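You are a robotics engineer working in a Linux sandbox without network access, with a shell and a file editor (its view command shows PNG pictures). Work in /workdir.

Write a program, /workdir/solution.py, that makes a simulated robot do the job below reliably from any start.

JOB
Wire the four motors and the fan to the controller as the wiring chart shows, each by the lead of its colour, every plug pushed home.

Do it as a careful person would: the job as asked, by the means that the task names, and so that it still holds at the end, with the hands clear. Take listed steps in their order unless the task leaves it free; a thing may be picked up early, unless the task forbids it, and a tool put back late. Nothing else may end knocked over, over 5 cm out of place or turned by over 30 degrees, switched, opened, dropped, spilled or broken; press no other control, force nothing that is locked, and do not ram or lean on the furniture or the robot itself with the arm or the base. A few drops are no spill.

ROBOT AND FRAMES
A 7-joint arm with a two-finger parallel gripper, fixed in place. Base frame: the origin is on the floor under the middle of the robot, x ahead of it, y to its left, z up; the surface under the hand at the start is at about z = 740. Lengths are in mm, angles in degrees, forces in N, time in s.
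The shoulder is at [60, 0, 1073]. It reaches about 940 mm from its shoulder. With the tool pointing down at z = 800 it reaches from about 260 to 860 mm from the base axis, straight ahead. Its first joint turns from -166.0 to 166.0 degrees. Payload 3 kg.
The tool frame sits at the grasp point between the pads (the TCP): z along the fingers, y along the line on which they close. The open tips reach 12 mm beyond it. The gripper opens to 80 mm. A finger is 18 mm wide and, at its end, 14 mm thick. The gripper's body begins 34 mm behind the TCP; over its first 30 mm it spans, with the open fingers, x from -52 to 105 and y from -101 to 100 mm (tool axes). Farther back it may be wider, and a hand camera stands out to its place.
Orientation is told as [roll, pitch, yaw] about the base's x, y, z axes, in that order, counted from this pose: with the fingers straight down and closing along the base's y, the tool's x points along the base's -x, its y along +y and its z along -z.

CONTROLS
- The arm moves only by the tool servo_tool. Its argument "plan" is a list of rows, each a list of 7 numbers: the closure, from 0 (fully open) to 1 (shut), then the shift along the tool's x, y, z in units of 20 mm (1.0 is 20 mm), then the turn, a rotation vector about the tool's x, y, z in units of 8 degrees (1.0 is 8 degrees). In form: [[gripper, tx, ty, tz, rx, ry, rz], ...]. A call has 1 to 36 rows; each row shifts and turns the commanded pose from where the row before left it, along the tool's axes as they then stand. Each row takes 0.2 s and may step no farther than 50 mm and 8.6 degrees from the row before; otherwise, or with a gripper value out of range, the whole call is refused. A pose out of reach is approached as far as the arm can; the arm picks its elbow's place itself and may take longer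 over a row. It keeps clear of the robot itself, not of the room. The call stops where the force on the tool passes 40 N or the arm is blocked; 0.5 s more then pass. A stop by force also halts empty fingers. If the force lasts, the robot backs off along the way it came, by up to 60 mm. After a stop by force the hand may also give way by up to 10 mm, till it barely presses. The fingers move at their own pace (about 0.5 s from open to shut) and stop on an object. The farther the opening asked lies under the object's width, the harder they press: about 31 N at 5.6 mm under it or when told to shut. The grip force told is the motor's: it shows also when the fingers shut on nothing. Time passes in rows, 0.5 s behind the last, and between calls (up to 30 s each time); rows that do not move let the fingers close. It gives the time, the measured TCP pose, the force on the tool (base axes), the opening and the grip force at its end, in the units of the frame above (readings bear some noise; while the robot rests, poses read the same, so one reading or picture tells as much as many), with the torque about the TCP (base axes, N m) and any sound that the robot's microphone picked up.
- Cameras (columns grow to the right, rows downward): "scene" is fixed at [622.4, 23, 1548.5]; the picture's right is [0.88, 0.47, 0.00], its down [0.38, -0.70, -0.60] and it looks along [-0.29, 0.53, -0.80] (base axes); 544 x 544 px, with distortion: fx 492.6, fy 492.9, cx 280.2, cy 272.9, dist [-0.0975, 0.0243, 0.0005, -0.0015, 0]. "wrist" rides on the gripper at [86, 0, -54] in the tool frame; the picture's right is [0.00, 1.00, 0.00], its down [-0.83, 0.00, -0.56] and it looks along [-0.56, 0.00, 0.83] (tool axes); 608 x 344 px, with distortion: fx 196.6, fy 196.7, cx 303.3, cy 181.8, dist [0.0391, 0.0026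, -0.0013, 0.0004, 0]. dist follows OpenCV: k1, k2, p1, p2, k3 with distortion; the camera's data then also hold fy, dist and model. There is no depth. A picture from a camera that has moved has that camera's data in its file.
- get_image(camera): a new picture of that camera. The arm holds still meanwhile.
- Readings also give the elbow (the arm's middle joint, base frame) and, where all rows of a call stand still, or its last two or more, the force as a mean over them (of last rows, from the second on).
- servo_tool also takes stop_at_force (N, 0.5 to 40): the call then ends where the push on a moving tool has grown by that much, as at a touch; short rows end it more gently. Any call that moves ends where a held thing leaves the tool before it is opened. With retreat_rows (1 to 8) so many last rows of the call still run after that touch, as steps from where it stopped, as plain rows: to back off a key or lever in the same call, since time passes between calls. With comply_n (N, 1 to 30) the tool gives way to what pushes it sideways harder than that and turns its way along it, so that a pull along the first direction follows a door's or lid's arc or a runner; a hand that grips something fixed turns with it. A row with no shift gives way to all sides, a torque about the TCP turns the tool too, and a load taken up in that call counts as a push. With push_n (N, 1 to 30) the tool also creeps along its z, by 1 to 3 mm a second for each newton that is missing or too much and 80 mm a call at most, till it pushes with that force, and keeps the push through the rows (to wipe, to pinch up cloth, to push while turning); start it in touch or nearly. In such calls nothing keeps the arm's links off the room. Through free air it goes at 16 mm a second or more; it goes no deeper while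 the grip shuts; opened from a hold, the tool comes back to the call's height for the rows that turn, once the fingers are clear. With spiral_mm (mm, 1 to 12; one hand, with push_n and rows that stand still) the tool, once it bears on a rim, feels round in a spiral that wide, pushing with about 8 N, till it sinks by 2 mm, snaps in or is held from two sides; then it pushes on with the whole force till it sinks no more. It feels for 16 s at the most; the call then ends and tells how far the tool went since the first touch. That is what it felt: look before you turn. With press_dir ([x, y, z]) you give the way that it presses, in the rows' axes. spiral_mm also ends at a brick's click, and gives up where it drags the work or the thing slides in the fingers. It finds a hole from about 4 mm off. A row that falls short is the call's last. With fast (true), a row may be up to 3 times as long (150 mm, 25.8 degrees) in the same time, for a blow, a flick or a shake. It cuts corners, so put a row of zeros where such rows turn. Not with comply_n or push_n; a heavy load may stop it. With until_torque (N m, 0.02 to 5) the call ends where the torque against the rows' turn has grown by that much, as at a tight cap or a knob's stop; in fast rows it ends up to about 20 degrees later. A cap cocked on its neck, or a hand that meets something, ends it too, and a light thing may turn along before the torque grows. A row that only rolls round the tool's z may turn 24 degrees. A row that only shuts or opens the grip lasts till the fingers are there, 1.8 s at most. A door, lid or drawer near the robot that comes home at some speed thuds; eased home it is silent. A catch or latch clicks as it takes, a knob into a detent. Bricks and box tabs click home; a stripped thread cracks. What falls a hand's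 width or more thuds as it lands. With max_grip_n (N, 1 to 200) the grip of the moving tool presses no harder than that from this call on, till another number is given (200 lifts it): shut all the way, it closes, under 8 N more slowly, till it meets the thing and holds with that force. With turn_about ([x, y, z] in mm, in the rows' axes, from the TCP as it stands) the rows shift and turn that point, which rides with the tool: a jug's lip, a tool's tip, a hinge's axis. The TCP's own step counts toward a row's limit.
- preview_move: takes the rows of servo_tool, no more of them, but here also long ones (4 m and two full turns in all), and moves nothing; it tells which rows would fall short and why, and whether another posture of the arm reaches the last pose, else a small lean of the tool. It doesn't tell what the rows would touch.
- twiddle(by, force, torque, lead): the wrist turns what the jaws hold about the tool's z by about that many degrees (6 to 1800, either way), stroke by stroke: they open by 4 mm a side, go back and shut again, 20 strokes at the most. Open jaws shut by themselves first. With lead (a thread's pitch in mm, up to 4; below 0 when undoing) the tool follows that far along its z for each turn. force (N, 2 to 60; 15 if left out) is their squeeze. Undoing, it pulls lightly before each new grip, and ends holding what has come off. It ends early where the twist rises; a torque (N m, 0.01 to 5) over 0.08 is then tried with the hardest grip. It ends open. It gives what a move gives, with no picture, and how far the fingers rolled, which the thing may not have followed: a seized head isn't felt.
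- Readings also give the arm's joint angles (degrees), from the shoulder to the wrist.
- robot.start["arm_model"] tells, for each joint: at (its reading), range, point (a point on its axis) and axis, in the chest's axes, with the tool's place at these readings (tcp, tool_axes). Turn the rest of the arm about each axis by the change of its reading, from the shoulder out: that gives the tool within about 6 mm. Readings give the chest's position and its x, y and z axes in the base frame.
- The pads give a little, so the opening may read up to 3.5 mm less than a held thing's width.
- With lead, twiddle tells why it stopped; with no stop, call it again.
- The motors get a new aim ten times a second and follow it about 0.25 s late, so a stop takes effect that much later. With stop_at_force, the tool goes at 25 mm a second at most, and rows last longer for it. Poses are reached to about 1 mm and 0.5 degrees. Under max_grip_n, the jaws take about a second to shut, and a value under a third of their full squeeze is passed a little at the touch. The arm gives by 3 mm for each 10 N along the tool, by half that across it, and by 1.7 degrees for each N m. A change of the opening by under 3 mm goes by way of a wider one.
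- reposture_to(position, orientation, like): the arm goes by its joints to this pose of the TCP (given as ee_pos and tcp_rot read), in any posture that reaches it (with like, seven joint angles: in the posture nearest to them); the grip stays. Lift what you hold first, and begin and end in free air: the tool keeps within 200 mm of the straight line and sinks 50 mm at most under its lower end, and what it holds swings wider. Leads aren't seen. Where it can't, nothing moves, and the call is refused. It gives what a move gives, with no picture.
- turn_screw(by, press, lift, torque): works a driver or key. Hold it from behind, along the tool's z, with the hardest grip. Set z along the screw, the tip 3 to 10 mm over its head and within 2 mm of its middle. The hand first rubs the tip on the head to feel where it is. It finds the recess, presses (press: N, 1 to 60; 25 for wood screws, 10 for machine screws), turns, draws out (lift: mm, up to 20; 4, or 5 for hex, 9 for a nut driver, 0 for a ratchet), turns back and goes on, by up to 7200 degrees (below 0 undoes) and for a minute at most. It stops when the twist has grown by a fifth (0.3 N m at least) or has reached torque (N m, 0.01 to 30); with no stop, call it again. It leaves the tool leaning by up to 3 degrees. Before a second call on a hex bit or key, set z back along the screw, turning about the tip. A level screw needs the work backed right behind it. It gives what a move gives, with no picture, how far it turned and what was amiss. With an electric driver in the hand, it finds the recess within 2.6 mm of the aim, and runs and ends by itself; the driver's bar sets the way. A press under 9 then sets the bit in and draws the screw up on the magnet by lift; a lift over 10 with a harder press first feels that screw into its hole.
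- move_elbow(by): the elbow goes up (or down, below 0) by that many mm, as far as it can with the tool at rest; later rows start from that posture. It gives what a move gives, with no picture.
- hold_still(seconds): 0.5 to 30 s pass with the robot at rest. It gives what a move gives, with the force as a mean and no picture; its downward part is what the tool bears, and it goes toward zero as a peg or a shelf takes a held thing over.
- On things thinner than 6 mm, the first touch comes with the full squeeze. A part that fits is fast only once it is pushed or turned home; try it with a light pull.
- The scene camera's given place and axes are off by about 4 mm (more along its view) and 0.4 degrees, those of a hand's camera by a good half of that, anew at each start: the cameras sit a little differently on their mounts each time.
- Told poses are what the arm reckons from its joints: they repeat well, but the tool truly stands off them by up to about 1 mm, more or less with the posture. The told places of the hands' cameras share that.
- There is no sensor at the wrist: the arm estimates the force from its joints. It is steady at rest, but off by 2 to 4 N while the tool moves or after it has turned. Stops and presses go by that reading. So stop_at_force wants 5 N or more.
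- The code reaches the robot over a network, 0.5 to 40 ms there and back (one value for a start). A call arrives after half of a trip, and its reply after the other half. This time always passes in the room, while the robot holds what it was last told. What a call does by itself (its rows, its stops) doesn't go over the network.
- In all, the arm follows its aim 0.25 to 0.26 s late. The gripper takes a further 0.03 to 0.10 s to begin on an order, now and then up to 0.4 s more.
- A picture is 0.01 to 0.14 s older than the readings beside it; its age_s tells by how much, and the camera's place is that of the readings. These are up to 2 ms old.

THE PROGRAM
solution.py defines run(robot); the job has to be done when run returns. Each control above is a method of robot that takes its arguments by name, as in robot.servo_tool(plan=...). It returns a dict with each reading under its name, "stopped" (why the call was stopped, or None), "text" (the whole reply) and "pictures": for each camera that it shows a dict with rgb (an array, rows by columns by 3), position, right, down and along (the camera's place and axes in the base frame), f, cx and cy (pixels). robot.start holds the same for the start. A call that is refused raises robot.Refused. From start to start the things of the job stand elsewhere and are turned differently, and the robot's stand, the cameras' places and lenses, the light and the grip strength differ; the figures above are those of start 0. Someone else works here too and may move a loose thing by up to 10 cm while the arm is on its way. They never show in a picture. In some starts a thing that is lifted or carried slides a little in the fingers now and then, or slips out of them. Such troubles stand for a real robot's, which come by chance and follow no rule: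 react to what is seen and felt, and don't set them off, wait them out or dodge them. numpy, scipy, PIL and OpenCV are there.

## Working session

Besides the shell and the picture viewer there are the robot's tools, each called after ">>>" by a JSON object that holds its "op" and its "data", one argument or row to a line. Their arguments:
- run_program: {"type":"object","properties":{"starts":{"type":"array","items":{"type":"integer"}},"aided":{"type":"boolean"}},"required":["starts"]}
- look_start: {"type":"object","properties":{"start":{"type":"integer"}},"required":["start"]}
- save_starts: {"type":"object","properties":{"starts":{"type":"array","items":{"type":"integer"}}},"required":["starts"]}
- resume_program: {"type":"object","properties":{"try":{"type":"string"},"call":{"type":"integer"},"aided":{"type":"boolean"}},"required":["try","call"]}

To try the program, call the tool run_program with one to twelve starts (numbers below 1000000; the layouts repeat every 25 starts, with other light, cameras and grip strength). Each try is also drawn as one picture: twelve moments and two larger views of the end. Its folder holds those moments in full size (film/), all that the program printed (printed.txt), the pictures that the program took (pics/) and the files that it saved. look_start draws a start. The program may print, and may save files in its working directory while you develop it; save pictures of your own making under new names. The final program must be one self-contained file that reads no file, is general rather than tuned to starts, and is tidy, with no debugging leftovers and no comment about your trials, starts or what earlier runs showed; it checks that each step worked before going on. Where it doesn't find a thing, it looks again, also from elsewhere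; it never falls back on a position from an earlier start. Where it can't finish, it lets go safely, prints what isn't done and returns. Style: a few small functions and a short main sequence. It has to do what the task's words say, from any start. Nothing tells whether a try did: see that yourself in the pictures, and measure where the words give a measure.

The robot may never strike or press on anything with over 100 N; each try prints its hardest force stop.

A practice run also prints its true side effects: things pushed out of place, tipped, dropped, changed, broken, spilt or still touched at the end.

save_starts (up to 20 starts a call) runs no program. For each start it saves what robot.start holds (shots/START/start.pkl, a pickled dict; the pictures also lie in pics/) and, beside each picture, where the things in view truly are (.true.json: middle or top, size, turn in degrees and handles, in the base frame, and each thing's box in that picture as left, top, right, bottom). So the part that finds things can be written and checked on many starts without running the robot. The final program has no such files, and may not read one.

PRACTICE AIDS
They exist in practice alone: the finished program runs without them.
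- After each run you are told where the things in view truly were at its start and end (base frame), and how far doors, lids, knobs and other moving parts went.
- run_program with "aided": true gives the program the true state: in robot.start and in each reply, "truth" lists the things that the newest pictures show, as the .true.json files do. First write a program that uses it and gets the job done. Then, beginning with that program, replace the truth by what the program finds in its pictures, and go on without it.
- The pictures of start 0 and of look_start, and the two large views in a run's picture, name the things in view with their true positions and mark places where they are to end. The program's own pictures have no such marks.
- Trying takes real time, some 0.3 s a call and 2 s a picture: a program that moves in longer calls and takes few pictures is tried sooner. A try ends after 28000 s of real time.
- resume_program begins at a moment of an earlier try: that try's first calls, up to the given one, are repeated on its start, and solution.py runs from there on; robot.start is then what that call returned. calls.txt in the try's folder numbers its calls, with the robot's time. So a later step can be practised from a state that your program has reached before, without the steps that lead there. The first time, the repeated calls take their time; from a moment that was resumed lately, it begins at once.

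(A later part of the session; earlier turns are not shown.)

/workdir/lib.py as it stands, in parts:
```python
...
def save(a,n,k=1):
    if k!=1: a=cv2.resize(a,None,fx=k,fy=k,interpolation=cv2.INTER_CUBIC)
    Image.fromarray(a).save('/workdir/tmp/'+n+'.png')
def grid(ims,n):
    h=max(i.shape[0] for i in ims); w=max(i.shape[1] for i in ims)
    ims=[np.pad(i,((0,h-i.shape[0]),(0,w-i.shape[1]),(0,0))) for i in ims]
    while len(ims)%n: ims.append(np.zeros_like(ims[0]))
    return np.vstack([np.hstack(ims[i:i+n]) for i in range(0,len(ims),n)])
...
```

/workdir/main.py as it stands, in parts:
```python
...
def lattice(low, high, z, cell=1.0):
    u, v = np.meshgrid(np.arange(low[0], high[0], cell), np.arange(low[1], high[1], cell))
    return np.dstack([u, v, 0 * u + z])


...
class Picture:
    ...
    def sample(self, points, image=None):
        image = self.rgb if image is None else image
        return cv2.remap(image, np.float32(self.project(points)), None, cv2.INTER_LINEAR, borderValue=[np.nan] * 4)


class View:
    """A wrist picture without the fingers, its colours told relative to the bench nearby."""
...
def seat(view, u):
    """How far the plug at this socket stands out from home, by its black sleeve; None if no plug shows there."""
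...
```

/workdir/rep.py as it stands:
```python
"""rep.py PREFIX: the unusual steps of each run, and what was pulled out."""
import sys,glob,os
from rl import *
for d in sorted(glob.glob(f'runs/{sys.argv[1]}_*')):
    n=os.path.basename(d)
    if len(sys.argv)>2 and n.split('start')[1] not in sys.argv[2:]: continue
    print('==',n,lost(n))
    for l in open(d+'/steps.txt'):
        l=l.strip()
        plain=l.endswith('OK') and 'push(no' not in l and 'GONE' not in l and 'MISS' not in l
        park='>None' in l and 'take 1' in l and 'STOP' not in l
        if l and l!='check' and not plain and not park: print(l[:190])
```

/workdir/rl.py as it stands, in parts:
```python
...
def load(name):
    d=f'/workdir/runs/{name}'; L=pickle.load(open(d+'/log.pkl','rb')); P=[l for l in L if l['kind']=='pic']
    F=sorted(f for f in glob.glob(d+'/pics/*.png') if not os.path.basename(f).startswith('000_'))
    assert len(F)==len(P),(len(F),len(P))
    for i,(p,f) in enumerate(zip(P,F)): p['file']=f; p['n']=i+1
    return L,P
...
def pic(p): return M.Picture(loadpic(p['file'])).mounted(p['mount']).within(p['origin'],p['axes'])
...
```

>>> {"op": "run_program", "data": {
  "starts": [131,132,112,113,115,116,117,118,119,121,122,123],
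  "aided": true
}}

```text
start 131: the program ran to its end; ended at 1186 s after 884 calls; force stops 0; side effects: none; picture: runs/015_start131/film.png
truly, at the start (base frame, mm): red lead middle [187.0, 562.0, 743.0]; red plug middle [244.0, 658.0, 745.0], turned -43.0 degrees; red plug middle [279.0, 626.0, 745.0], turned -43.0 degrees; yellow lead middle [14.0, 536.0, 743.0]; yellow plug middle [69.0, 634.0, 745.0], turned -42.0 degrees; yellow plug middle [105.0, 602.0, 745.0], turned -42.0 degrees; blue lead middle [236.0, 501.0, 743.0]; blue plug middle [321.0, 574.0, 745.0], turned -62.0 degrees; blue plug middle [343.0, 532.0, 745.0], turned -62.0 degrees; green lead middle [430.0, 315.0, 744.0]; green plug middle [503.0, 401.0, 746.0], turned -48.0 degrees; green plug middle [529.0, 364.0, 745.0], turned -55.0 degrees; white lead middle [389.0, 334.0, 745.0]; white plug middle [318.0, 429.0, 745.0], turned 20.0 degrees; white plug middle [437.0, 450.0, 745.0], turned -14.0 degrees; wiring chart middle [479.0, 770.0, 873.0], turned -58.0 degrees
truly, at the end (base frame, mm): red lead middle [216.0, 602.0, 759.0]; red plug middle [169.0, 756.0, 776.0], turned -45.0 degrees; red plug middle [370.0, 554.0, 776.0], turned -45.0 degrees; yellow lead middle [192.0, 585.0, 759.0]; yellow plug middle [217.0, 708.0, 776.0], turned -45.0 degrees; yellow plug middle [314.0, 611.0, 776.0], turned -45.0 degrees; blue lead middle [227.0, 547.0, 760.0]; blue plug middle [265.0, 660.0, 776.0], turned -45.0 degrees; blue plug middle [342.0, 583.0, 776.0], turned -45.0 degrees; green lead middle [377.0, 402.0, 759.0]; green plug middle [471.0, 453.0, 776.0], turned 135.0 degrees; green plug middle [427.0, 497.0, 776.0], turned 135.0 degrees; white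 lead middle [278.0, 240.0, 693.0]; white plug middle [248.0, 240.0, 535.0], turned 61.0 degrees; white plug middle [413.0, 280.0, 750.0], turned -73.0 degrees; wiring chart middle [479.0, 770.0, 873.0], turned -58.0 degrees
Not done: the white lead is not plugged in at both ends.
b'b'b'g'g'g'RRyYYBBWWg!Wg!WWGg!Wg!wwwwwwGw!g!wgGww!wGwwwww[8] cpu 88

start 132: the program ran to its end; ended at 493 s after 363 calls; force stops 1, the hardest at 40 N; side effects: none; picture: runs/015_start132/film.png
truly, at the start (base frame, mm): red lead middle [221.0, 572.0, 744.0]; red plug middle [210.0, 687.0, 746.0], turned -5.0 degrees; red plug middle [274.0, 671.0, 745.0], turned -15.0 degrees; yellow lead middle [211.0, 671.0, 743.0]; yellow plug middle [252.0, 776.0, 745.0], turned -33.0 degrees; yellow plug middle [291.0, 748.0, 745.0], turned -32.0 degrees; blue lead middle [352.0, 498.0, 743.0]; blue plug middle [375.0, 607.0, 745.0], turned -24.0 degrees; blue plug middle [419.0, 587.0, 745.0], turned -24.0 degrees; green lead middle [446.0, 359.0, 743.0]; green plug middle [509.0, 444.0, 745.0], turned -56.0 degrees; green plug middle [553.0, 412.0, 745.0], turned -55.0 degrees; white lead middle [337.0, 418.0, 744.0]; white plug middle [364.0, 527.0, 746.0], turned -27.0 degrees; white plug middle [409.0, 505.0, 745.0], turned -27.0 degrees
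truly, at the end (base frame, mm): red lead middle [287.0, 673.0, 759.0]; red plug middle [239.0, 826.0, 776.0], turned -45.0 degrees; red plug middle [441.0, 625.0, 776.0], turned -45.0 degrees; yellow lead middle [262.0, 656.0, 759.0]; yellow plug middle [288.0, 778.0, 776.0], turned -45.0 degrees; yellow plug middle [385.0, 681.0, 776.0], turned -45.0 degrees; blue lead middle [300.0, 616.0, 759.0]; blue plug middle [336.0, 730.0, 776.0], turned -45.0 degrees; blue plug middle [413.0, 653.0, 776.0], turned -45.0 degrees; green lead middle [443.0, 470.0, 760.0]; green plug middle [498.0, 568.0, 776.0], turned -45.0 degrees; green plug middle [541.0, 524.0, 776.0], turned -45.0 degrees; white lead middle [457.0, 465.0, 759.0]; white plug middle [469.0, 596.0, 776.0], turned -45.0 degrees; white plug middle [590.0, 476.0, 776.0], turned -45.0 degrees; wiring chart middle [569.0, 800.0, 873.0], turned -37.0 degrees
y'y'b'b'g'g'RRYYBBg'WWGG[10] cpu 37

start 112: the program ran to its end; ended at 492 s after 358 calls; force stops 0; side effects: none; picture: runs/015_start112/film.png
truly, at the start (base frame, mm): red lead middle [223.0, 646.0, 743.0]; red plug middle [318.0, 709.0, 745.0], turned -73.0 degrees; red plug middle [332.0, 663.0, 745.0], turned -73.0 degrees; yellow lead middle [107.0, 648.0, 743.0]; yellow plug middle [188.0, 726.0, 745.0], turned -59.0 degrees; yellow plug middle [213.0, 685.0, 745.0], turned -59.0 degrees; blue lead middle [344.0, 548.0, 743.0]; blue plug middle [406.0, 641.0, 745.0], turned -46.0 degrees; blue plug middle [440.0, 607.0, 745.0], turned -46.0 degrees; green lead middle [542.0, 349.0, 743.0]; green plug middle [564.0, 459.0, 745.0], turned -24.0 degrees; green plug middle [608.0, 439.0, 745.0], turned -24.0 degrees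; white lead middle [453.0, 412.0, 743.0]; white plug middle [477.0, 522.0, 745.0], turned -25.0 degrees; white plug middle [520.0, 502.0, 745.0], turned -25.0 degrees
truly, at the end (base frame, mm): red lead middle [287.0, 673.0, 759.0]; red plug middle [239.0, 826.0, 776.0], turned -45.0 degrees; red plug middle [441.0, 625.0, 776.0], turned -45.0 degrees; yellow lead middle [262.0, 656.0, 759.0]; yellow plug middle [288.0, 778.0, 776.0], turned -45.0 degrees; yellow plug middle [384.0, 681.0, 776.0], turned -45.0 degrees; blue lead middle [300.0, 616.0, 760.0]; blue plug middle [336.0, 730.0, 776.0], turned -45.0 degrees; blue plug middle [413.0, 653.0, 776.0], turned -45.0 degrees; green lead middle [442.0, 472.0, 760.0]; green plug middle [497.0, 568.0, 776.0], turned -45.0 degrees; green plug middle [541.0, 524.0, 776.0], turned -45.0 degrees; white lead middle [458.0, 465.0, 759.0]; white plug middle [469.0, 596.0, 776.0], turned -45.0 degrees; white plug middle [590.0, 476.0, 776.0], turned -45.0 degrees; wiring chart middle [495.0, 835.0, 873.0], turned -46.0 degrees
y'y'b'b'!g'RRYYBbBWWGG[10] cpu 35

start 113: the program ran to its end; ended at 1017 s after 741 calls; force stops 0; side effects: none; picture: runs/015_start113/film.png
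truly, at the start (base frame, mm): red lead middle [338.0, 508.0, 745.0]; red plug middle [388.0, 606.0, 745.0], turned -42.0 degrees; red plug middle [422.0, 581.0, 746.0], turned -34.0 degrees; yellow lead middle [214.0, 588.0, 743.0]; yellow plug middle [302.0, 657.0, 745.0], turned -64.0 degrees; yellow plug middle [323.0, 614.0, 745.0], turned -64.0 degrees; blue lead middle [357.0, 489.0, 744.0]; blue plug middle [461.0, 525.0, 745.0], turned -81.0 degrees; blue plug middle [470.0, 483.0, 745.0], turned -83.0 degrees; green lead middle [599.0, 286.0, 743.0]; green plug middle [666.0, 376.0, 745.0], turned -49.0 degrees; green plug middle [697.0, 339.0, 745.0], turned -49.0 degrees; white lead middle [497.0, 338.0, 743.0]; white plug middle [523.0, 446.0, 745.0], turned -26.0 degrees; white plug middle [566.0, 425.0, 745.0], turned -26.0 degrees; orange pulley middle [92.0, 707.0, 748.0], turned -45.0 degrees
truly, at the end (base frame, mm): red lead middle [440.0, 603.0, 764.0]; red plug middle [381.0, 755.0, 776.0], turned 135.0 degrees; red plug middle [582.0, 554.0, 776.0], turned 135.0 degrees; yellow lead middle [397.0, 594.0, 758.0]; yellow plug middle [429.0, 707.0, 776.0], turned -45.0 degrees; yellow plug middle [526.0, 610.0, 776.0], turned -45.0 degrees; blue lead middle [455.0, 562.0, 761.0]; blue plug middle [477.0, 659.0, 776.0], turned -45.0 degrees; blue plug middle [554.0, 582.0, 776.0], turned -45.0 degrees; green lead middle [581.0, 403.0, 759.0]; green plug middle [639.0, 497.0, 776.0], turned -45.0 degrees; green plug middle [683.0, 453.0, 776.0], turned -45.0 degrees; white lead middle [600.0, 394.0, 759.0]; white plug middle [610.0, 526.0, 776.0], turned -45.0 degrees; white plug middle [731.0, 405.0, 776.0], turned -45.0 degrees; wiring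 chart middle [643.0, 815.0, 873.0], turned -45.0 degrees
b'b'g'g'rRb'RYYb!Rb!RBbb!Rb!r!RRYbWWg'GGbbbbbb!Rbb!RrRbB[10] cpu 85

start 115: the program ran to its end; ended at 499 s after 379 calls; force stops 0; side effects: none; picture: runs/015_start115/film.png
truly, at the start (base frame, mm): red lead middle [244.0, 410.0, 743.0]; red plug middle [284.0, 514.0, 746.0], turned -33.0 degrees; red plug middle [324.0, 488.0, 745.0], turned -33.0 degrees; yellow lead middle [155.0, 554.0, 743.0]; yellow plug middle [169.0, 665.0, 745.0], turned -18.0 degrees; yellow plug middle [214.0, 650.0, 745.0], turned -20.0 degrees; blue lead middle [248.0, 539.0, 743.0]; blue plug middle [336.0, 608.0, 745.0], turned -65.0 degrees; blue plug middle [356.0, 565.0, 745.0], turned -65.0 degrees; green lead middle [471.0, 273.0, 743.0]; green plug middle [566.0, 332.0, 745.0], turned -70.0 degrees; green plug middle [582.0, 287.0, 745.0], turned -70.0 degrees; white lead middle [432.0, 372.0, 743.0]; white plug middle [445.0, 483.0, 745.0], turned -19.0 degrees; white plug middle [490.0, 467.0, 745.0], turned -19.0 degrees; orange pulley middle [-14.0, 672.0, 748.0], turned -45.0 degrees
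truly, at the end (base frame, mm): red lead middle [323.0, 567.0, 759.0]; red plug middle [275.0, 720.0, 776.0], turned -45.0 degrees; red plug middle [476.0, 519.0, 776.0], turned -45.0 degrees; yellow lead middle [297.0, 550.0, 759.0]; yellow plug middle [323.0, 672.0, 776.0], turned -45.0 degrees; yellow plug middle [420.0, 575.0, 776.0], turned -45.0 degrees; blue lead middle [335.0, 510.0, 760.0]; blue plug middle [371.0, 624.0, 776.0], turned -45.0 degrees; blue plug middle [448.0, 547.0, 776.0], turned -45.0 degrees; green lead middle [481.0, 362.0, 760.0]; green plug middle [533.0, 462.0, 776.0], turned -45.0 degrees; green plug middle [577.0, 418.0, 776.0], turned -45.0 degrees; white lead middle [493.0, 359.0, 759.0]; white plug middle [505.0, 490.0, 776.0], turned -45.0 degrees; white plug middle [625.0, 370.0, 776.0], turned -45.0 degrees; wiring chart middle [648.0, 680.0, 873.0], turned -42.0 degrees
y'b'b'b'w'w'g'g'RRYYBBWWGG[10] cpu 38

start 116: the program ran to its end; ended at 517 s after 390 calls; force stops 0; side effects: none; picture: runs/015_start116/film.png
truly, at the start (base frame, mm): red lead middle [294.0, 556.0, 743.0]; red plug middle [355.0, 650.0, 745.0], turned -45.0 degrees; red plug middle [389.0, 615.0, 745.0], turned -45.0 degrees; yellow lead middle [210.0, 621.0, 743.0]; yellow plug middle [274.0, 713.0, 745.0], turned -47.0 degrees; yellow plug middle [306.0, 678.0, 745.0], turned -47.0 degrees; blue lead middle [340.0, 417.0, 743.0]; blue plug middle [413.0, 501.0, 745.0], turned -54.0 degrees; blue plug middle [442.0, 462.0, 745.0], turned -54.0 degrees; green lead middle [615.0, 279.0, 743.0]; green plug middle [652.0, 385.0, 745.0], turned -32.0 degrees; green plug middle [693.0, 359.0, 745.0], turned -32.0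 degrees; white lead middle [443.0, 410.0, 743.0]; white plug middle [499.0, 510.0, 745.0], turned -50.0 degrees; white plug middle [529.0, 473.0, 745.0], turned -50.0 degrees
truly, at the end (base frame, mm): red lead middle [359.0, 602.0, 759.0]; red plug middle [310.0, 756.0, 776.0], turned -45.0 degrees; red plug middle [512.0, 554.0, 776.0], turned -45.0 degrees; yellow lead middle [333.0, 585.0, 759.0]; yellow plug middle [358.0, 707.0, 776.0], turned -45.0 degrees; yellow plug middle [455.0, 611.0, 776.0], turned -45.0 degrees; blue lead middle [375.0, 541.0, 759.0]; blue plug middle [406.0, 659.0, 776.0], turned -45.0 degrees; blue plug middle [483.0, 582.0, 776.0], turned -45.0 degrees; green lead middle [513.0, 400.0, 761.0]; green plug middle [568.0, 497.0, 776.0], turned -45.0 degrees; green plug middle [612.0, 453.0, 776.0], turned -45.0 degrees; white lead middle [535.0, 390.0, 759.0]; white plug middle [540.0, 526.0, 776.0], turned -45.0 degrees; white plug middle [660.0, 405.0, 776.0], turned -45.0 degrees; wiring chart middle [702.0, 706.0, 873.0], turned -49.0 degrees
y'y'b'w'w'g'g'RRYYBBWwwWGG[10] cpu 40

start 117: the program ran to its end; ended at 532 s after 394 calls; force stops 0; side effects: none; picture: runs/015_start117/film.png
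truly, at the start (base frame, mm): red lead middle [249.0, 557.0, 743.0]; red plug middle [262.0, 667.0, 745.0], turned -19.0 degrees; red plug middle [307.0, 652.0, 745.0], turned -19.0 degrees; yellow lead middle [53.0, 746.0, 743.0]; yellow plug middle [155.0, 793.0, 745.0], turned -77.0 degrees; yellow plug middle [165.0, 746.0, 745.0], turned -77.0 degrees; blue lead middle [353.0, 513.0, 743.0]; blue plug middle [388.0, 619.0, 745.0], turned -35.0 degrees; blue plug middle [428.0, 591.0, 745.0], turned -35.0 degrees; green lead middle [447.0, 412.0, 743.0]; green plug middle [522.0, 495.0, 745.0], turned -54.0 degrees; green plug middle [550.0, 456.0, 745.0], turned -54.0 degrees; white lead middle [322.0, 447.0, 743.0]; white plug middle [386.0, 539.0, 745.0], turned -47.0 degrees; white plug middle [419.0, 504.0, 745.0], turned -47.0 degrees
truly, at the end (base frame, mm): red lead middle [288.0, 673.0, 759.0]; red plug middle [239.0, 826.0, 776.0], turned -45.0 degrees; red plug middle [441.0, 625.0, 776.0], turned -45.0 degrees; yellow lead middle [262.0, 656.0, 759.0]; yellow plug middle [288.0, 778.0, 776.0], turned -45.0 degrees; yellow plug middle [384.0, 681.0, 776.0], turned -45.0 degrees; blue lead middle [305.0, 612.0, 759.0]; blue plug middle [336.0, 730.0, 776.0], turned -45.0 degrees; blue plug middle [413.0, 653.0, 776.0], turned -45.0 degrees; green lead middle [439.0, 479.0, 761.0]; green plug middle [498.0, 568.0, 776.0], turned -45.0 degrees; green plug middle [541.0, 524.0, 776.0], turned -45.0 degrees; white lead middle [457.0, 466.0, 758.0]; white plug middle [469.0, 596.0, 776.0], turned -45.0 degrees; white plug middle [589.0, 476.0, 776.0], turned -45.0 degrees; wiring chart middle [544.0, 855.0, 873.0], turned -39.0 degrees
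b'b'b'g'g'g'RRYYBBWwWGg!GG[10] cpu 41

start 118: the program ran to its end; ended at 432 s after 314 calls; force stops 0; side effects: none; picture: runs/015_start118/film.png
truly, at the start (base frame, mm): red lead middle [327.0, 509.0, 743.0]; red plug middle [320.0, 621.0, 745.0], turned -9.0 degrees; red plug middle [367.0, 612.0, 745.0], turned -10.0 degrees; yellow lead middle [212.0, 678.0, 743.0]; yellow plug middle [298.0, 749.0, 745.0], turned -63.0 degrees; yellow plug middle [320.0, 706.0, 745.0], turned -63.0 degrees; blue lead middle [332.0, 428.0, 744.0]; blue plug middle [377.0, 537.0, 746.0], turned -37.0 degrees; blue plug middle [427.0, 487.0, 745.0], turned -43.0 degrees; green lead middle [581.0, 235.0, 743.0]; green plug middle [612.0, 342.0, 745.0], turned -29.0 degrees; green plug middle [654.0, 319.0, 745.0], turned -29.0 degrees; white lead middle [459.0, 407.0, 743.0]; white plug middle [526.0, 496.0, 745.0], turned -50.0 degrees; white plug middle [557.0, 460.0, 745.0], turned -50.0 degrees
truly, at the end (base frame, mm): red lead middle [359.0, 602.0, 759.0]; red plug middle [310.0, 755.0, 776.0], turned -45.0 degrees; red plug middle [512.0, 554.0, 776.0], turned -45.0 degrees; yellow lead middle [333.0, 585.0, 759.0]; yellow plug middle [358.0, 707.0, 776.0], turned -45.0 degrees; yellow plug middle [455.0, 610.0, 776.0], turned -45.0 degrees; blue lead middle [370.0, 546.0, 760.0]; blue plug middle [406.0, 659.0, 776.0], turned -45.0 degrees; blue plug middle [483.0, 582.0, 776.0], turned -45.0 degrees; green lead middle [513.0, 401.0, 760.0]; green plug middle [568.0, 497.0, 776.0], turned -45.0 degrees; green plug middle [612.0, 454.0, 776.0], turned -45.0 degrees; white lead middle [529.0, 394.0, 759.0]; white plug middle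 [540.0, 526.0, 776.0], turned -45.0 degrees; white plug middle [660.0, 405.0, 776.0], turned -45.0 degrees; wiring chart middle [675.0, 711.0, 873.0], turned -55.0 degrees
y'y'b'g'RRYYBBWWGG[10] cpu 30

start 119: the program ran to its end; ended at 401 s after 298 calls; force stops 0; side effects: none; picture: runs/015_start119/film.png
truly, at the start (base frame, mm): red lead middle [199.0, 515.0, 743.0]; red plug middle [207.0, 626.0, 745.0], turned -17.0 degrees; red plug middle [253.0, 613.0, 745.0], turned -17.0 degrees; yellow lead middle [59.0, 610.0, 743.0]; yellow plug middle [99.0, 714.0, 745.0], turned -33.0 degrees; yellow plug middle [139.0, 688.0, 745.0], turned -33.0 degrees; blue lead middle [331.0, 483.0, 743.0]; blue plug middle [341.0, 594.0, 745.0], turned -17.0 degrees; blue plug middle [387.0, 580.0, 745.0], turned -17.0 degrees; green lead middle [460.0, 282.0, 743.0]; green plug middle [493.0, 388.0, 745.0], turned -30.0 degrees; green plug middle [535.0, 365.0, 745.0], turned -30.0 degrees; white lead middle [384.0, 375.0, 743.0]; white plug middle [415.0, 483.0, 745.0], turned -29.0 degrees; white plug middle [457.0, 459.0, 745.0], turned -29.0 degrees
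truly, at the end (base frame, mm): red lead middle [252.0, 638.0, 759.0]; red plug middle [204.0, 791.0, 776.0], turned -45.0 degrees; red plug middle [406.0, 589.0, 776.0], turned -45.0 degrees; yellow lead middle [228.0, 620.0, 759.0]; yellow plug middle [252.0, 743.0, 776.0], turned -45.0 degrees; yellow plug middle [349.0, 646.0, 776.0], turned -45.0 degrees; blue lead middle [263.0, 582.0, 760.0]; blue plug middle [300.0, 695.0, 776.0], turned -45.0 degrees; blue plug middle [377.0, 618.0, 776.0], turned -45.0 degrees; green lead middle [407.0, 436.0, 760.0]; green plug middle [462.0, 533.0, 776.0], turned -45.0 degrees; green plug middle [506.0, 489.0, 776.0], turned -45.0 degrees; white lead middle [423.0, 429.0, 759.0]; white plug middle [434.0, 561.0, 776.0], turned -45.0 degrees; white plug middle [554.0, 441.0, 776.0], turned -45.0 degrees; wiring chart middle [438.0, 840.0, 873.0], turned -41.0 degrees
b'b'g'RRYYBBWWGG[10] cpu 29

start 121: the program ran to its end; ended at 1050 s after 766 calls; force stops 0; side effects: none; picture: runs/015_start121/film.png
truly, at the start (base frame, mm): red lead middle [392.0, 509.0, 744.0]; red plug middle [396.0, 622.0, 745.0], turned -13.0 degrees; red plug middle [442.0, 606.0, 745.0], turned -13.0 degrees; yellow lead middle [215.0, 663.0, 743.0]; yellow plug middle [303.0, 732.0, 745.0], turned -64.0 degrees; yellow plug middle [324.0, 689.0, 745.0], turned -64.0 degrees; blue lead middle [377.0, 466.0, 749.0]; blue plug middle [461.0, 541.0, 747.0], turned -60.0 degrees; blue plug middle [483.0, 495.0, 746.0], turned -67.0 degrees; green lead middle [608.0, 324.0, 743.0]; green plug middle [711.0, 368.0, 745.0], turned -79.0 degrees; green plug middle [720.0, 320.0, 745.0], turned -79.0 degrees;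 white lead middle [440.0, 484.0, 745.0]; white plug middle [540.0, 541.0, 745.0], turned -71.0 degrees; white plug middle [548.0, 492.0, 746.0], turned -72.0 degrees
truly, at the end (base frame, mm): red lead middle [442.0, 622.0, 760.0]; red plug middle [582.0, 554.0, 775.0], turned -45.0 degrees; red plug middle [381.0, 755.0, 776.0], turned -45.0 degrees; yellow lead middle [409.0, 581.0, 760.0]; yellow plug middle [429.0, 707.0, 776.0], turned -45.0 degrees; yellow plug middle [526.0, 610.0, 776.0], turned -45.0 degrees; blue lead middle [449.0, 541.0, 758.0]; blue plug middle [477.0, 659.0, 776.0], turned -45.0 degrees; blue plug middle [554.0, 582.0, 776.0], turned -45.0 degrees; green lead middle [584.0, 400.0, 760.0]; green plug middle [639.0, 497.0, 776.0], turned -45.0 degrees; green plug middle [683.0, 453.0, 776.0], turned -45.0 degrees; white lead middle [599.0, 394.0, 759.0]; white plug middle [611.0, 526.0, 776.0], turned -45.0 degrees; white plug middle [731.0, 405.0, 776.0], turned -45.0 degrees; wiring chart middle [744.0, 728.0, 873.0], turned -47.0 degrees
y'b'w'y'b'w'w'g'g'g'rb'RRyyYYb!yYy!rrRyYb!YBbBWWGG[9][10] cpu 74

start 122: the program ran to its end; ended at 483 s after 364 calls; force stops 1, the hardest at 40 N; side effects: none; picture: runs/015_start122/film.png
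truly, at the start (base frame, mm): red lead middle [112.0, 539.0, 744.0]; red plug middle [208.0, 591.0, 746.0], turned -75.0 degrees; red plug middle [224.0, 548.0, 745.0], turned -74.0 degrees; yellow lead middle [103.0, 607.0, 744.0]; yellow plug middle [127.0, 718.0, 745.0], turned -23.0 degrees; yellow plug middle [169.0, 696.0, 745.0], turned -25.0 degrees; blue lead middle [305.0, 442.0, 743.0]; blue plug middle [339.0, 549.0, 745.0], turned -30.0 degrees; blue plug middle [380.0, 524.0, 745.0], turned -31.0 degrees; green lead middle [395.0, 251.0, 743.0]; green plug middle [477.0, 327.0, 745.0], turned -59.0 degrees; green plug middle [502.0, 286.0, 745.0], turned -59.0 degrees; white lead middle [336.0, 370.0, 743.0]; white plug middle [410.0, 454.0, 745.0], turned -53.0 degrees; white plug middle [438.0, 415.0, 745.0], turned -55.0 degrees; orange pulley middle [-85.0, 672.0, 748.0], turned -45.0 degrees
truly, at the end (base frame, mm): red lead middle [252.0, 567.0, 758.0]; red plug middle [204.0, 720.0, 776.0], turned -45.0 degrees; red plug middle [406.0, 519.0, 776.0], turned -45.0 degrees; yellow lead middle [223.0, 580.0, 778.0]; yellow plug middle [252.0, 672.0, 776.0], turned -45.0 degrees; yellow plug middle [349.0, 575.0, 776.0], turned -45.0 degrees; blue lead middle [264.0, 510.0, 759.0]; blue plug middle [300.0, 624.0, 776.0], turned -45.0 degrees; blue plug middle [377.0, 547.0, 776.0], turned -45.0 degrees; green lead middle [407.0, 365.0, 760.0]; green plug middle [462.0, 462.0, 776.0], turned -45.0 degrees; green plug middle [506.0, 418.0, 776.0], turned -45.0 degrees; white lead middle [423.0, 359.0, 759.0]; white plug middle [434.0, 490.0, 776.0], turned -45.0 degrees; white plug middle [554.0, 370.0, 776.0], turned -45.0 degrees; wiring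 chart middle [509.0, 704.0, 873.0], turned -48.0 degrees
y'b'b'b'g'g'Ry'RYYBBWWGG[10] cpu 36

start 123: the program ran to its end; ended at 491 s after 364 calls; force stops 0; side effects: none; picture: runs/015_start123/film.png
truly, at the start (base frame, mm): red lead middle [271.0, 480.0, 743.0]; red plug middle [280.0, 591.0, 745.0], turned -17.0 degrees; red plug middle [326.0, 578.0, 745.0], turned -21.0 degrees; yellow lead middle [191.0, 630.0, 743.0]; yellow plug middle [244.0, 729.0, 745.0], turned -40.0 degrees; yellow plug middle [280.0, 698.0, 745.0], turned -40.0 degrees; blue lead middle [379.0, 514.0, 743.0]; blue plug middle [474.0, 573.0, 745.0], turned -71.0 degrees; blue plug middle [490.0, 527.0, 745.0], turned -71.0 degrees; green lead middle [470.0, 262.0, 743.0]; green plug middle [516.0, 364.0, 745.0], turned -36.0 degrees; green plug middle [555.0, 336.0, 745.0], turned -36.0 degrees; white lead middle [464.0, 365.0, 743.0]; white plug middle [524.0, 460.0, 745.0], turned -45.0 degrees; white plug middle [558.0, 426.0, 745.0], turned -45.0 degrees; bed carriage middle [711.0, 152.0, 768.0], turned -45.0 degrees
truly, at the end (base frame, mm): red lead middle [358.0, 602.0, 759.0]; red plug middle [310.0, 756.0, 776.0], turned -45.0 degrees; red plug middle [511.0, 554.0, 776.0], turned -45.0 degrees; yellow lead middle [333.0, 585.0, 759.0]; yellow plug middle [358.0, 707.0, 776.0], turned -45.0 degrees; yellow plug middle [455.0, 610.0, 776.0], turned -45.0 degrees; blue lead middle [370.0, 545.0, 760.0]; blue plug middle [406.0, 660.0, 776.0], turned -45.0 degrees; blue plug middle [483.0, 582.0, 776.0], turned -45.0 degrees; green lead middle [516.0, 398.0, 760.0]; green plug middle [568.0, 497.0, 776.0], turned -45.0 degrees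; green plug middle [612.0, 454.0, 776.0], turned -45.0 degrees; white lead middle [528.0, 395.0, 759.0]; white plug middle [540.0, 526.0, 776.0], turned -45.0 degrees; white plug middle [660.0, 405.0, 776.0], turned -45.0 degrees; wiring chart middle [640.0, 781.0, 873.0], turned -42.0 degrees
y'b'b'b'g'g'RRYYBbBWWGG[10] cpu 38
```

```bash
cd /workdir && cat >> rl.py <<'EOF'
def story(name,first,count,u=(-360,340),v=(-330,0),k=.55,cols=4,out='a'):
    """The overview before each cycle, labelled with the job that followed."""
    import re
    L,P=load(name); ims=[]
    steps=[(int(m[1]),m[2]) for m in (re.match(r'c\d+ p(\d+) (\S+)',l) for l in open(f'/workdir/runs/{name}/steps.txt')) if m]
    prev=[4]+[n for n,_ in steps]
    for i in range(first,min(first+count,len(steps))):
        p=next(p for p in P[prev[i]:] if 'survey' in p['tag'])
        im=np.uint8(np.nan_to_num(pic(p).sample(M.lattice((u[0],v[0]),(u[1],v[1]),8,1/k))))[::-1].copy()
        cv2.putText(im,'%d %s'%(i,steps[i][1]),(3,im.shape[0]-5),0,.45,(255,255,0),1); ims.append(im)
    save(grid(ims,cols),out)
EOF
python - <<'EOF'
from rl import *
story('015_start131',3,18,u=(-60,340),k=.55,cols=6,out='a')
story('015_start113',0,12,u=(-320,120),k=.68,cols=4,out='b')
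EOF
sed -n '4,6p;14,20p' runs/015_start131/steps.txt | cut -c1-170; sed -n '5,12p' runs/015_start113/steps.txt | cut -c1-170
```

```text
c74 p21 g>None 201,-26,6 h0 s0.86 err -1,-1,-0/3 G0.4(k0 l22 o31) take 15.0 dz1.3 down 183,-102,16 --
c90 p25 g>None 180,-90,6 h0 s0.87 err 1,0,-0/-4 t89/11 G0.7(k0 l6 o26) take 15.1 dz1.9 down 80,-198,14 --
c106 p29 g>None 240,-66,6 h-10 s0.87 err 1,0,1/-4 G0.1(k0 l6 o31) take 15.1 dz1.2 down 278,-111,14 --
c234 p68 w>210 133,-78,6 h20 s0.88 err 0,-0,1/0 G0.1(k0 l6 o31) take 15.1 dz-0.5 push(snap 210,-17,44) OK
c250 p73 w>40 51,-130,6 h40 s0.87 err 1,-0,1/-3 G0.1(k0 l6 o31) take 15.1 dz-1.1 push(snap 40,-16,43) OK
c266 p77 g>80 31,-64,6 h40 s0.77 err -1,1,-2/6 t76/20 G4.7(k-4 l6 o22) take 3.1 dz0.0 down 62,-196,14 --
c282 p82 w>40 GONE{40} 21,-94,6 h50 s0.86 err 0,1,1/-5 G0.1(k0 l6 o31) take 15.1 dz-1.0 push(snap 40,-18,43) OK
c298 p86 g>80 26,-67,6 h30 s0.87 err 0,0,-1/1 t84/15 G4.6(k0 l6 o22) take 3.1 dz0.5 down 53,-213,14 --
c314 p91 w>210 GONE{40, 210} 145,-39,6 h-10 s0.86 err -0,0,1/4 G0.3(k10 l14 o31) take 15.1 dz-0.9 push(snap 209,-16,45) OK
c330 p96 w>40 25,-89,6 h30 s0.85 err -1,1,1/-1 G0.1(k0 l6 o31) take 15.1 dz-0.6 push(snap 40,-16,44) OK
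c92 p25 r>0 -342,-138,6 h-10 s0.80 err -0,1,-1/0 G4.3(k24 l6 o14) STOP(touch@-346,-180,17) take 3.4 dz4.7 STOP(touch@-309,-139,24) down -308,-140,14 --
c108 p30 r>0 -314,-99,9 h0 s0.80 err 0,1,-0/4 t82/20 G0.1(k10 l6 o31) take 16.2 dz-0.1 push(snap -0,-19,42) OK
c124 p34 b>None -297,-82,6 h40 s0.87 err -0,0,0/-5 G0.1(k-10 l6 o31) take 15.3 dz0.1 down -332,-126,14 --
c140 p39 r>-285 -288,-178,6 h110 s0.87 err 1,-0,-1/2 G1.0(k10 l14 o31) take 15.3 dz2.1 push(snap -285,-16,48) OK
c157 p44 y>-80 -406,-105,6 h10 s0.79 err -1,0,0/1 G1.3(k20 l6 o37) STOP(touch@-407,-115,17) take 15.1 dz4.0 push(snap -80,-19,50) OK
c173 p49 y>-217 -361,-126,6 h70 s0.86 err -1,0,-1/-3 G1.8(k20 l6 o37) take 15.3 dz-0.4 push(snap -217,-16,44) OK
c189 p53 b>-40 -44,-87,6 h-80 s0.81 err 0,-1,-2/-7 t82/17 G10.2(k30 l22 o37) take 15.5 dz-0.9 down -32,-145,16 --
c205 p58 r>0 GONE{0} 19,-109,9 h-70 s0.80 err 1,-0,1/-5 t77/20 G1.2(k-20 l6 o31) take 15.5 dz-0.0 push(snap 0,-24,46) OK
```

View /workdir/tmp/a.png

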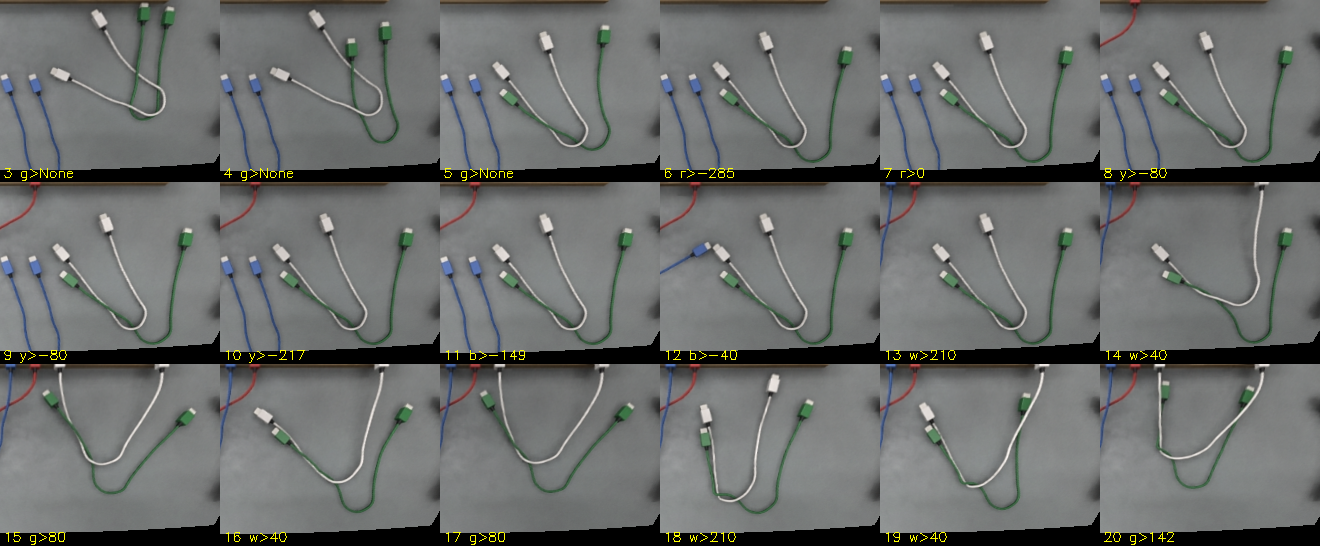

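View /workdir/tmp/b.png

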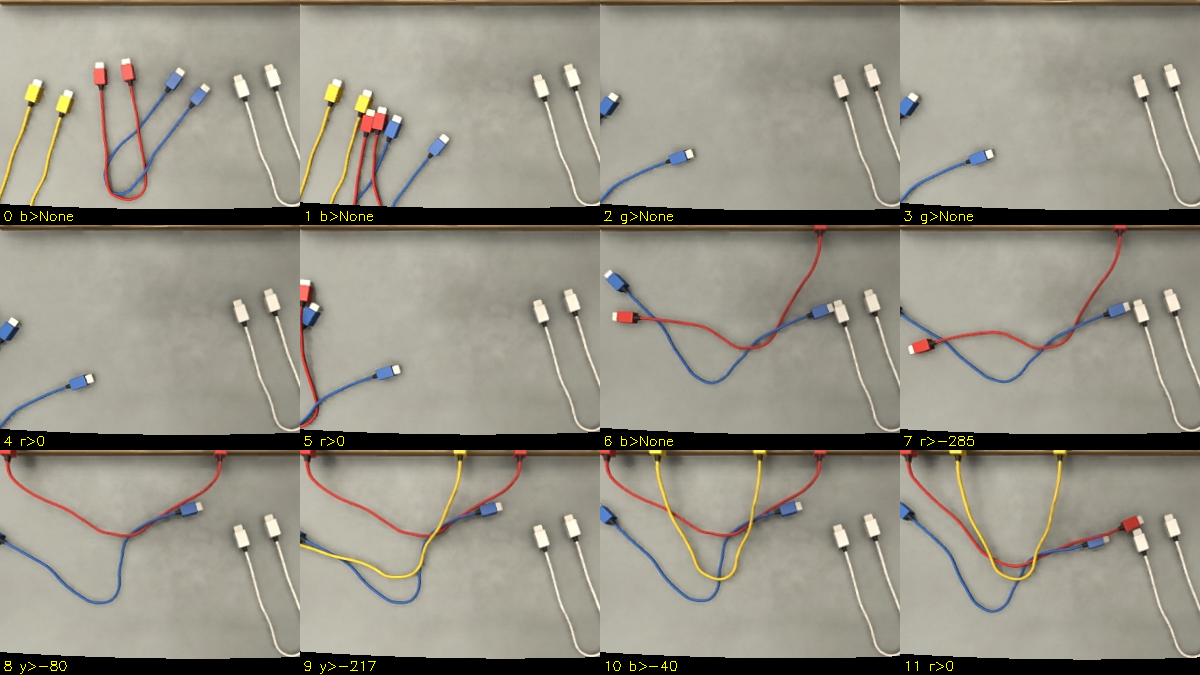

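```bash
cd /workdir && python rep.py 015 112 117 116 | cut -c1-175; grep -h topple runs/015_*/steps.txt | cut -c1-150; tail -2 runs/015_start121/steps.txt | cut -c1-200; grep check runs/015_start121/steps.txt; python - <<'EOF'
from rl import *
story('015_start121',0,16,u=(-380,160),k=.55,cols=4,out='a')
L,P=load('015_start112')
for p in P[:24]:
    if 'survey' in p['tag']:
        V=M.View(pic(p)); print(p['n'],{u:g for u in M.SOCKETS if (g:=M.seat(V,u)) is not None},end=' ')
EOF
```

```text
== 015_start112 ([], 10)
c198 p54 b>-149 -122,-141,6 h60 s0.71 err -1,-1,1/2 G2.4(k0 l6 o22) take 2.9 dz-0.4 down -60,-217,14 --
== 015_start116 ([], 10)
c122 p33 g>None 213,-108,6 h30 s0.89 err -0,-0,1/1 G0.1(k0 l6 o31) take 15.2 dz0.8 STOP(touch@216,-167,15) down 216,-168,14 --
c246 p72 w>40 -68,-120,9 h70 s0.84 err -1,0,1/0 t82/17 G4.4(k-20 l6 o26) STOP(touch@-64,-123,22) take None dz6.9 --
c262 p76 w>40 -67,-120,6 h70 s0.86 err -0,2,-1/-1 t84/15 G4.0(k4 l6 o22) take 2.8 dz0.4 down 172,-174,14 --
== 015_start117 (['green142 out between p82 and p83'], 10)
c106 p29 g>None 33,-104,6 h40 s0.79 err -1,1,-3/7 t79/19 G0.1(k0 l6 o31) take 15.6 dz-1.2 STOP(touch@2,-169,17) down 2,-169,14 --
c234 p68 w>40 -12,-93,6 h50 s0.80 err 1,1,0/-7 G2.8(k2 l6 o14) take 2.9 dz0.6 down 92,-141,14 --
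c282 p82 g>80 -56,-99,9 h60 s0.72 err -2,1,-1/0 t78/22 G6.0(k2 l6 o22) take 3.1 dz-0.2 down 37,-288,14 --
c298 p87 g>142 GONE{142} 113,-48,6 h-10 s0.91 err -0,0,0/0 G0.1(k0 l6 o31) take 15.3 dz0.5 push(snap 141,-16,45) OK
c394 p106 r>-285 GONE{-285} -252,-246,9 h-180 s0.66 err 1,1,1/-86 t86/19 G0.3(k-10 l14 o31) take 10.5 dz-0.4 down -178,-196,15 topple --
c477 p135 w>40 97,-109,13 h20 s0.68 err 1,-1,4/-89 t96/21 G0.1(k0 l6 o31) take 10.0 dz1.2 STOP(touch@45,-115,21) down 44,-115,14 topple --
c497 p139 w>40 65,-103,13 h20 s0.68 err 0,-1,3/88 t100/22 G0.7(k-20 l6 o31) take 10.0 dz0.3 STOP(touch@109,-101,19) down 109,-101,14 topple --
c517 p143 w>210 250,-92,18 h-60 s0.55 err 4,1,5/81 t66/31 G0.3(k10 l14 o31) take 10.0 dz0.4 STOP(touch@273,-125,26) down 272,-124,15 topple --
c553 p152 w>40 98,-92,6 h0 s0.66 err -1,1,-3/-1 t90/19 G4.4(k-10 l6 o37) take 10.2 dz1.9 STOP(touch@37,-135,17) down 37,-136,14 topple --
c653 p181 w>210 214,-166,13 h-60 s0.59 err -3,0,1/-75 t108/29 G0.3(k0 l6 o31) take 10.2 dz0.2 STOP(touch@208,-128,20) down 209,-129,14 topple --
c794 p222 w>40 217,-144,9 h-20 s0.74 err 0,1,-1/-4 t90/19 G0.1(k0 l6 o31) take 10.3 dz0.6 STOP(touch@160,-147,16) down 160,-150,14 topple --
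c820 p229 w>40 MISS0 160,-140,6 h0 s0.81 err 1,3,-4/1 t90/19 G0.5(k0 l6 o26) take 10.3 dz1.1 down 202,-156,14 topple --
check seat0=1.75

check seat0=4.0 STOP(touch@-39,-19,50)
check seat0=1.75
6 {} 10 {} 14 {210: np.float64(9.0)} 18 {210: np.float64(9.25)} 22 {} 
```

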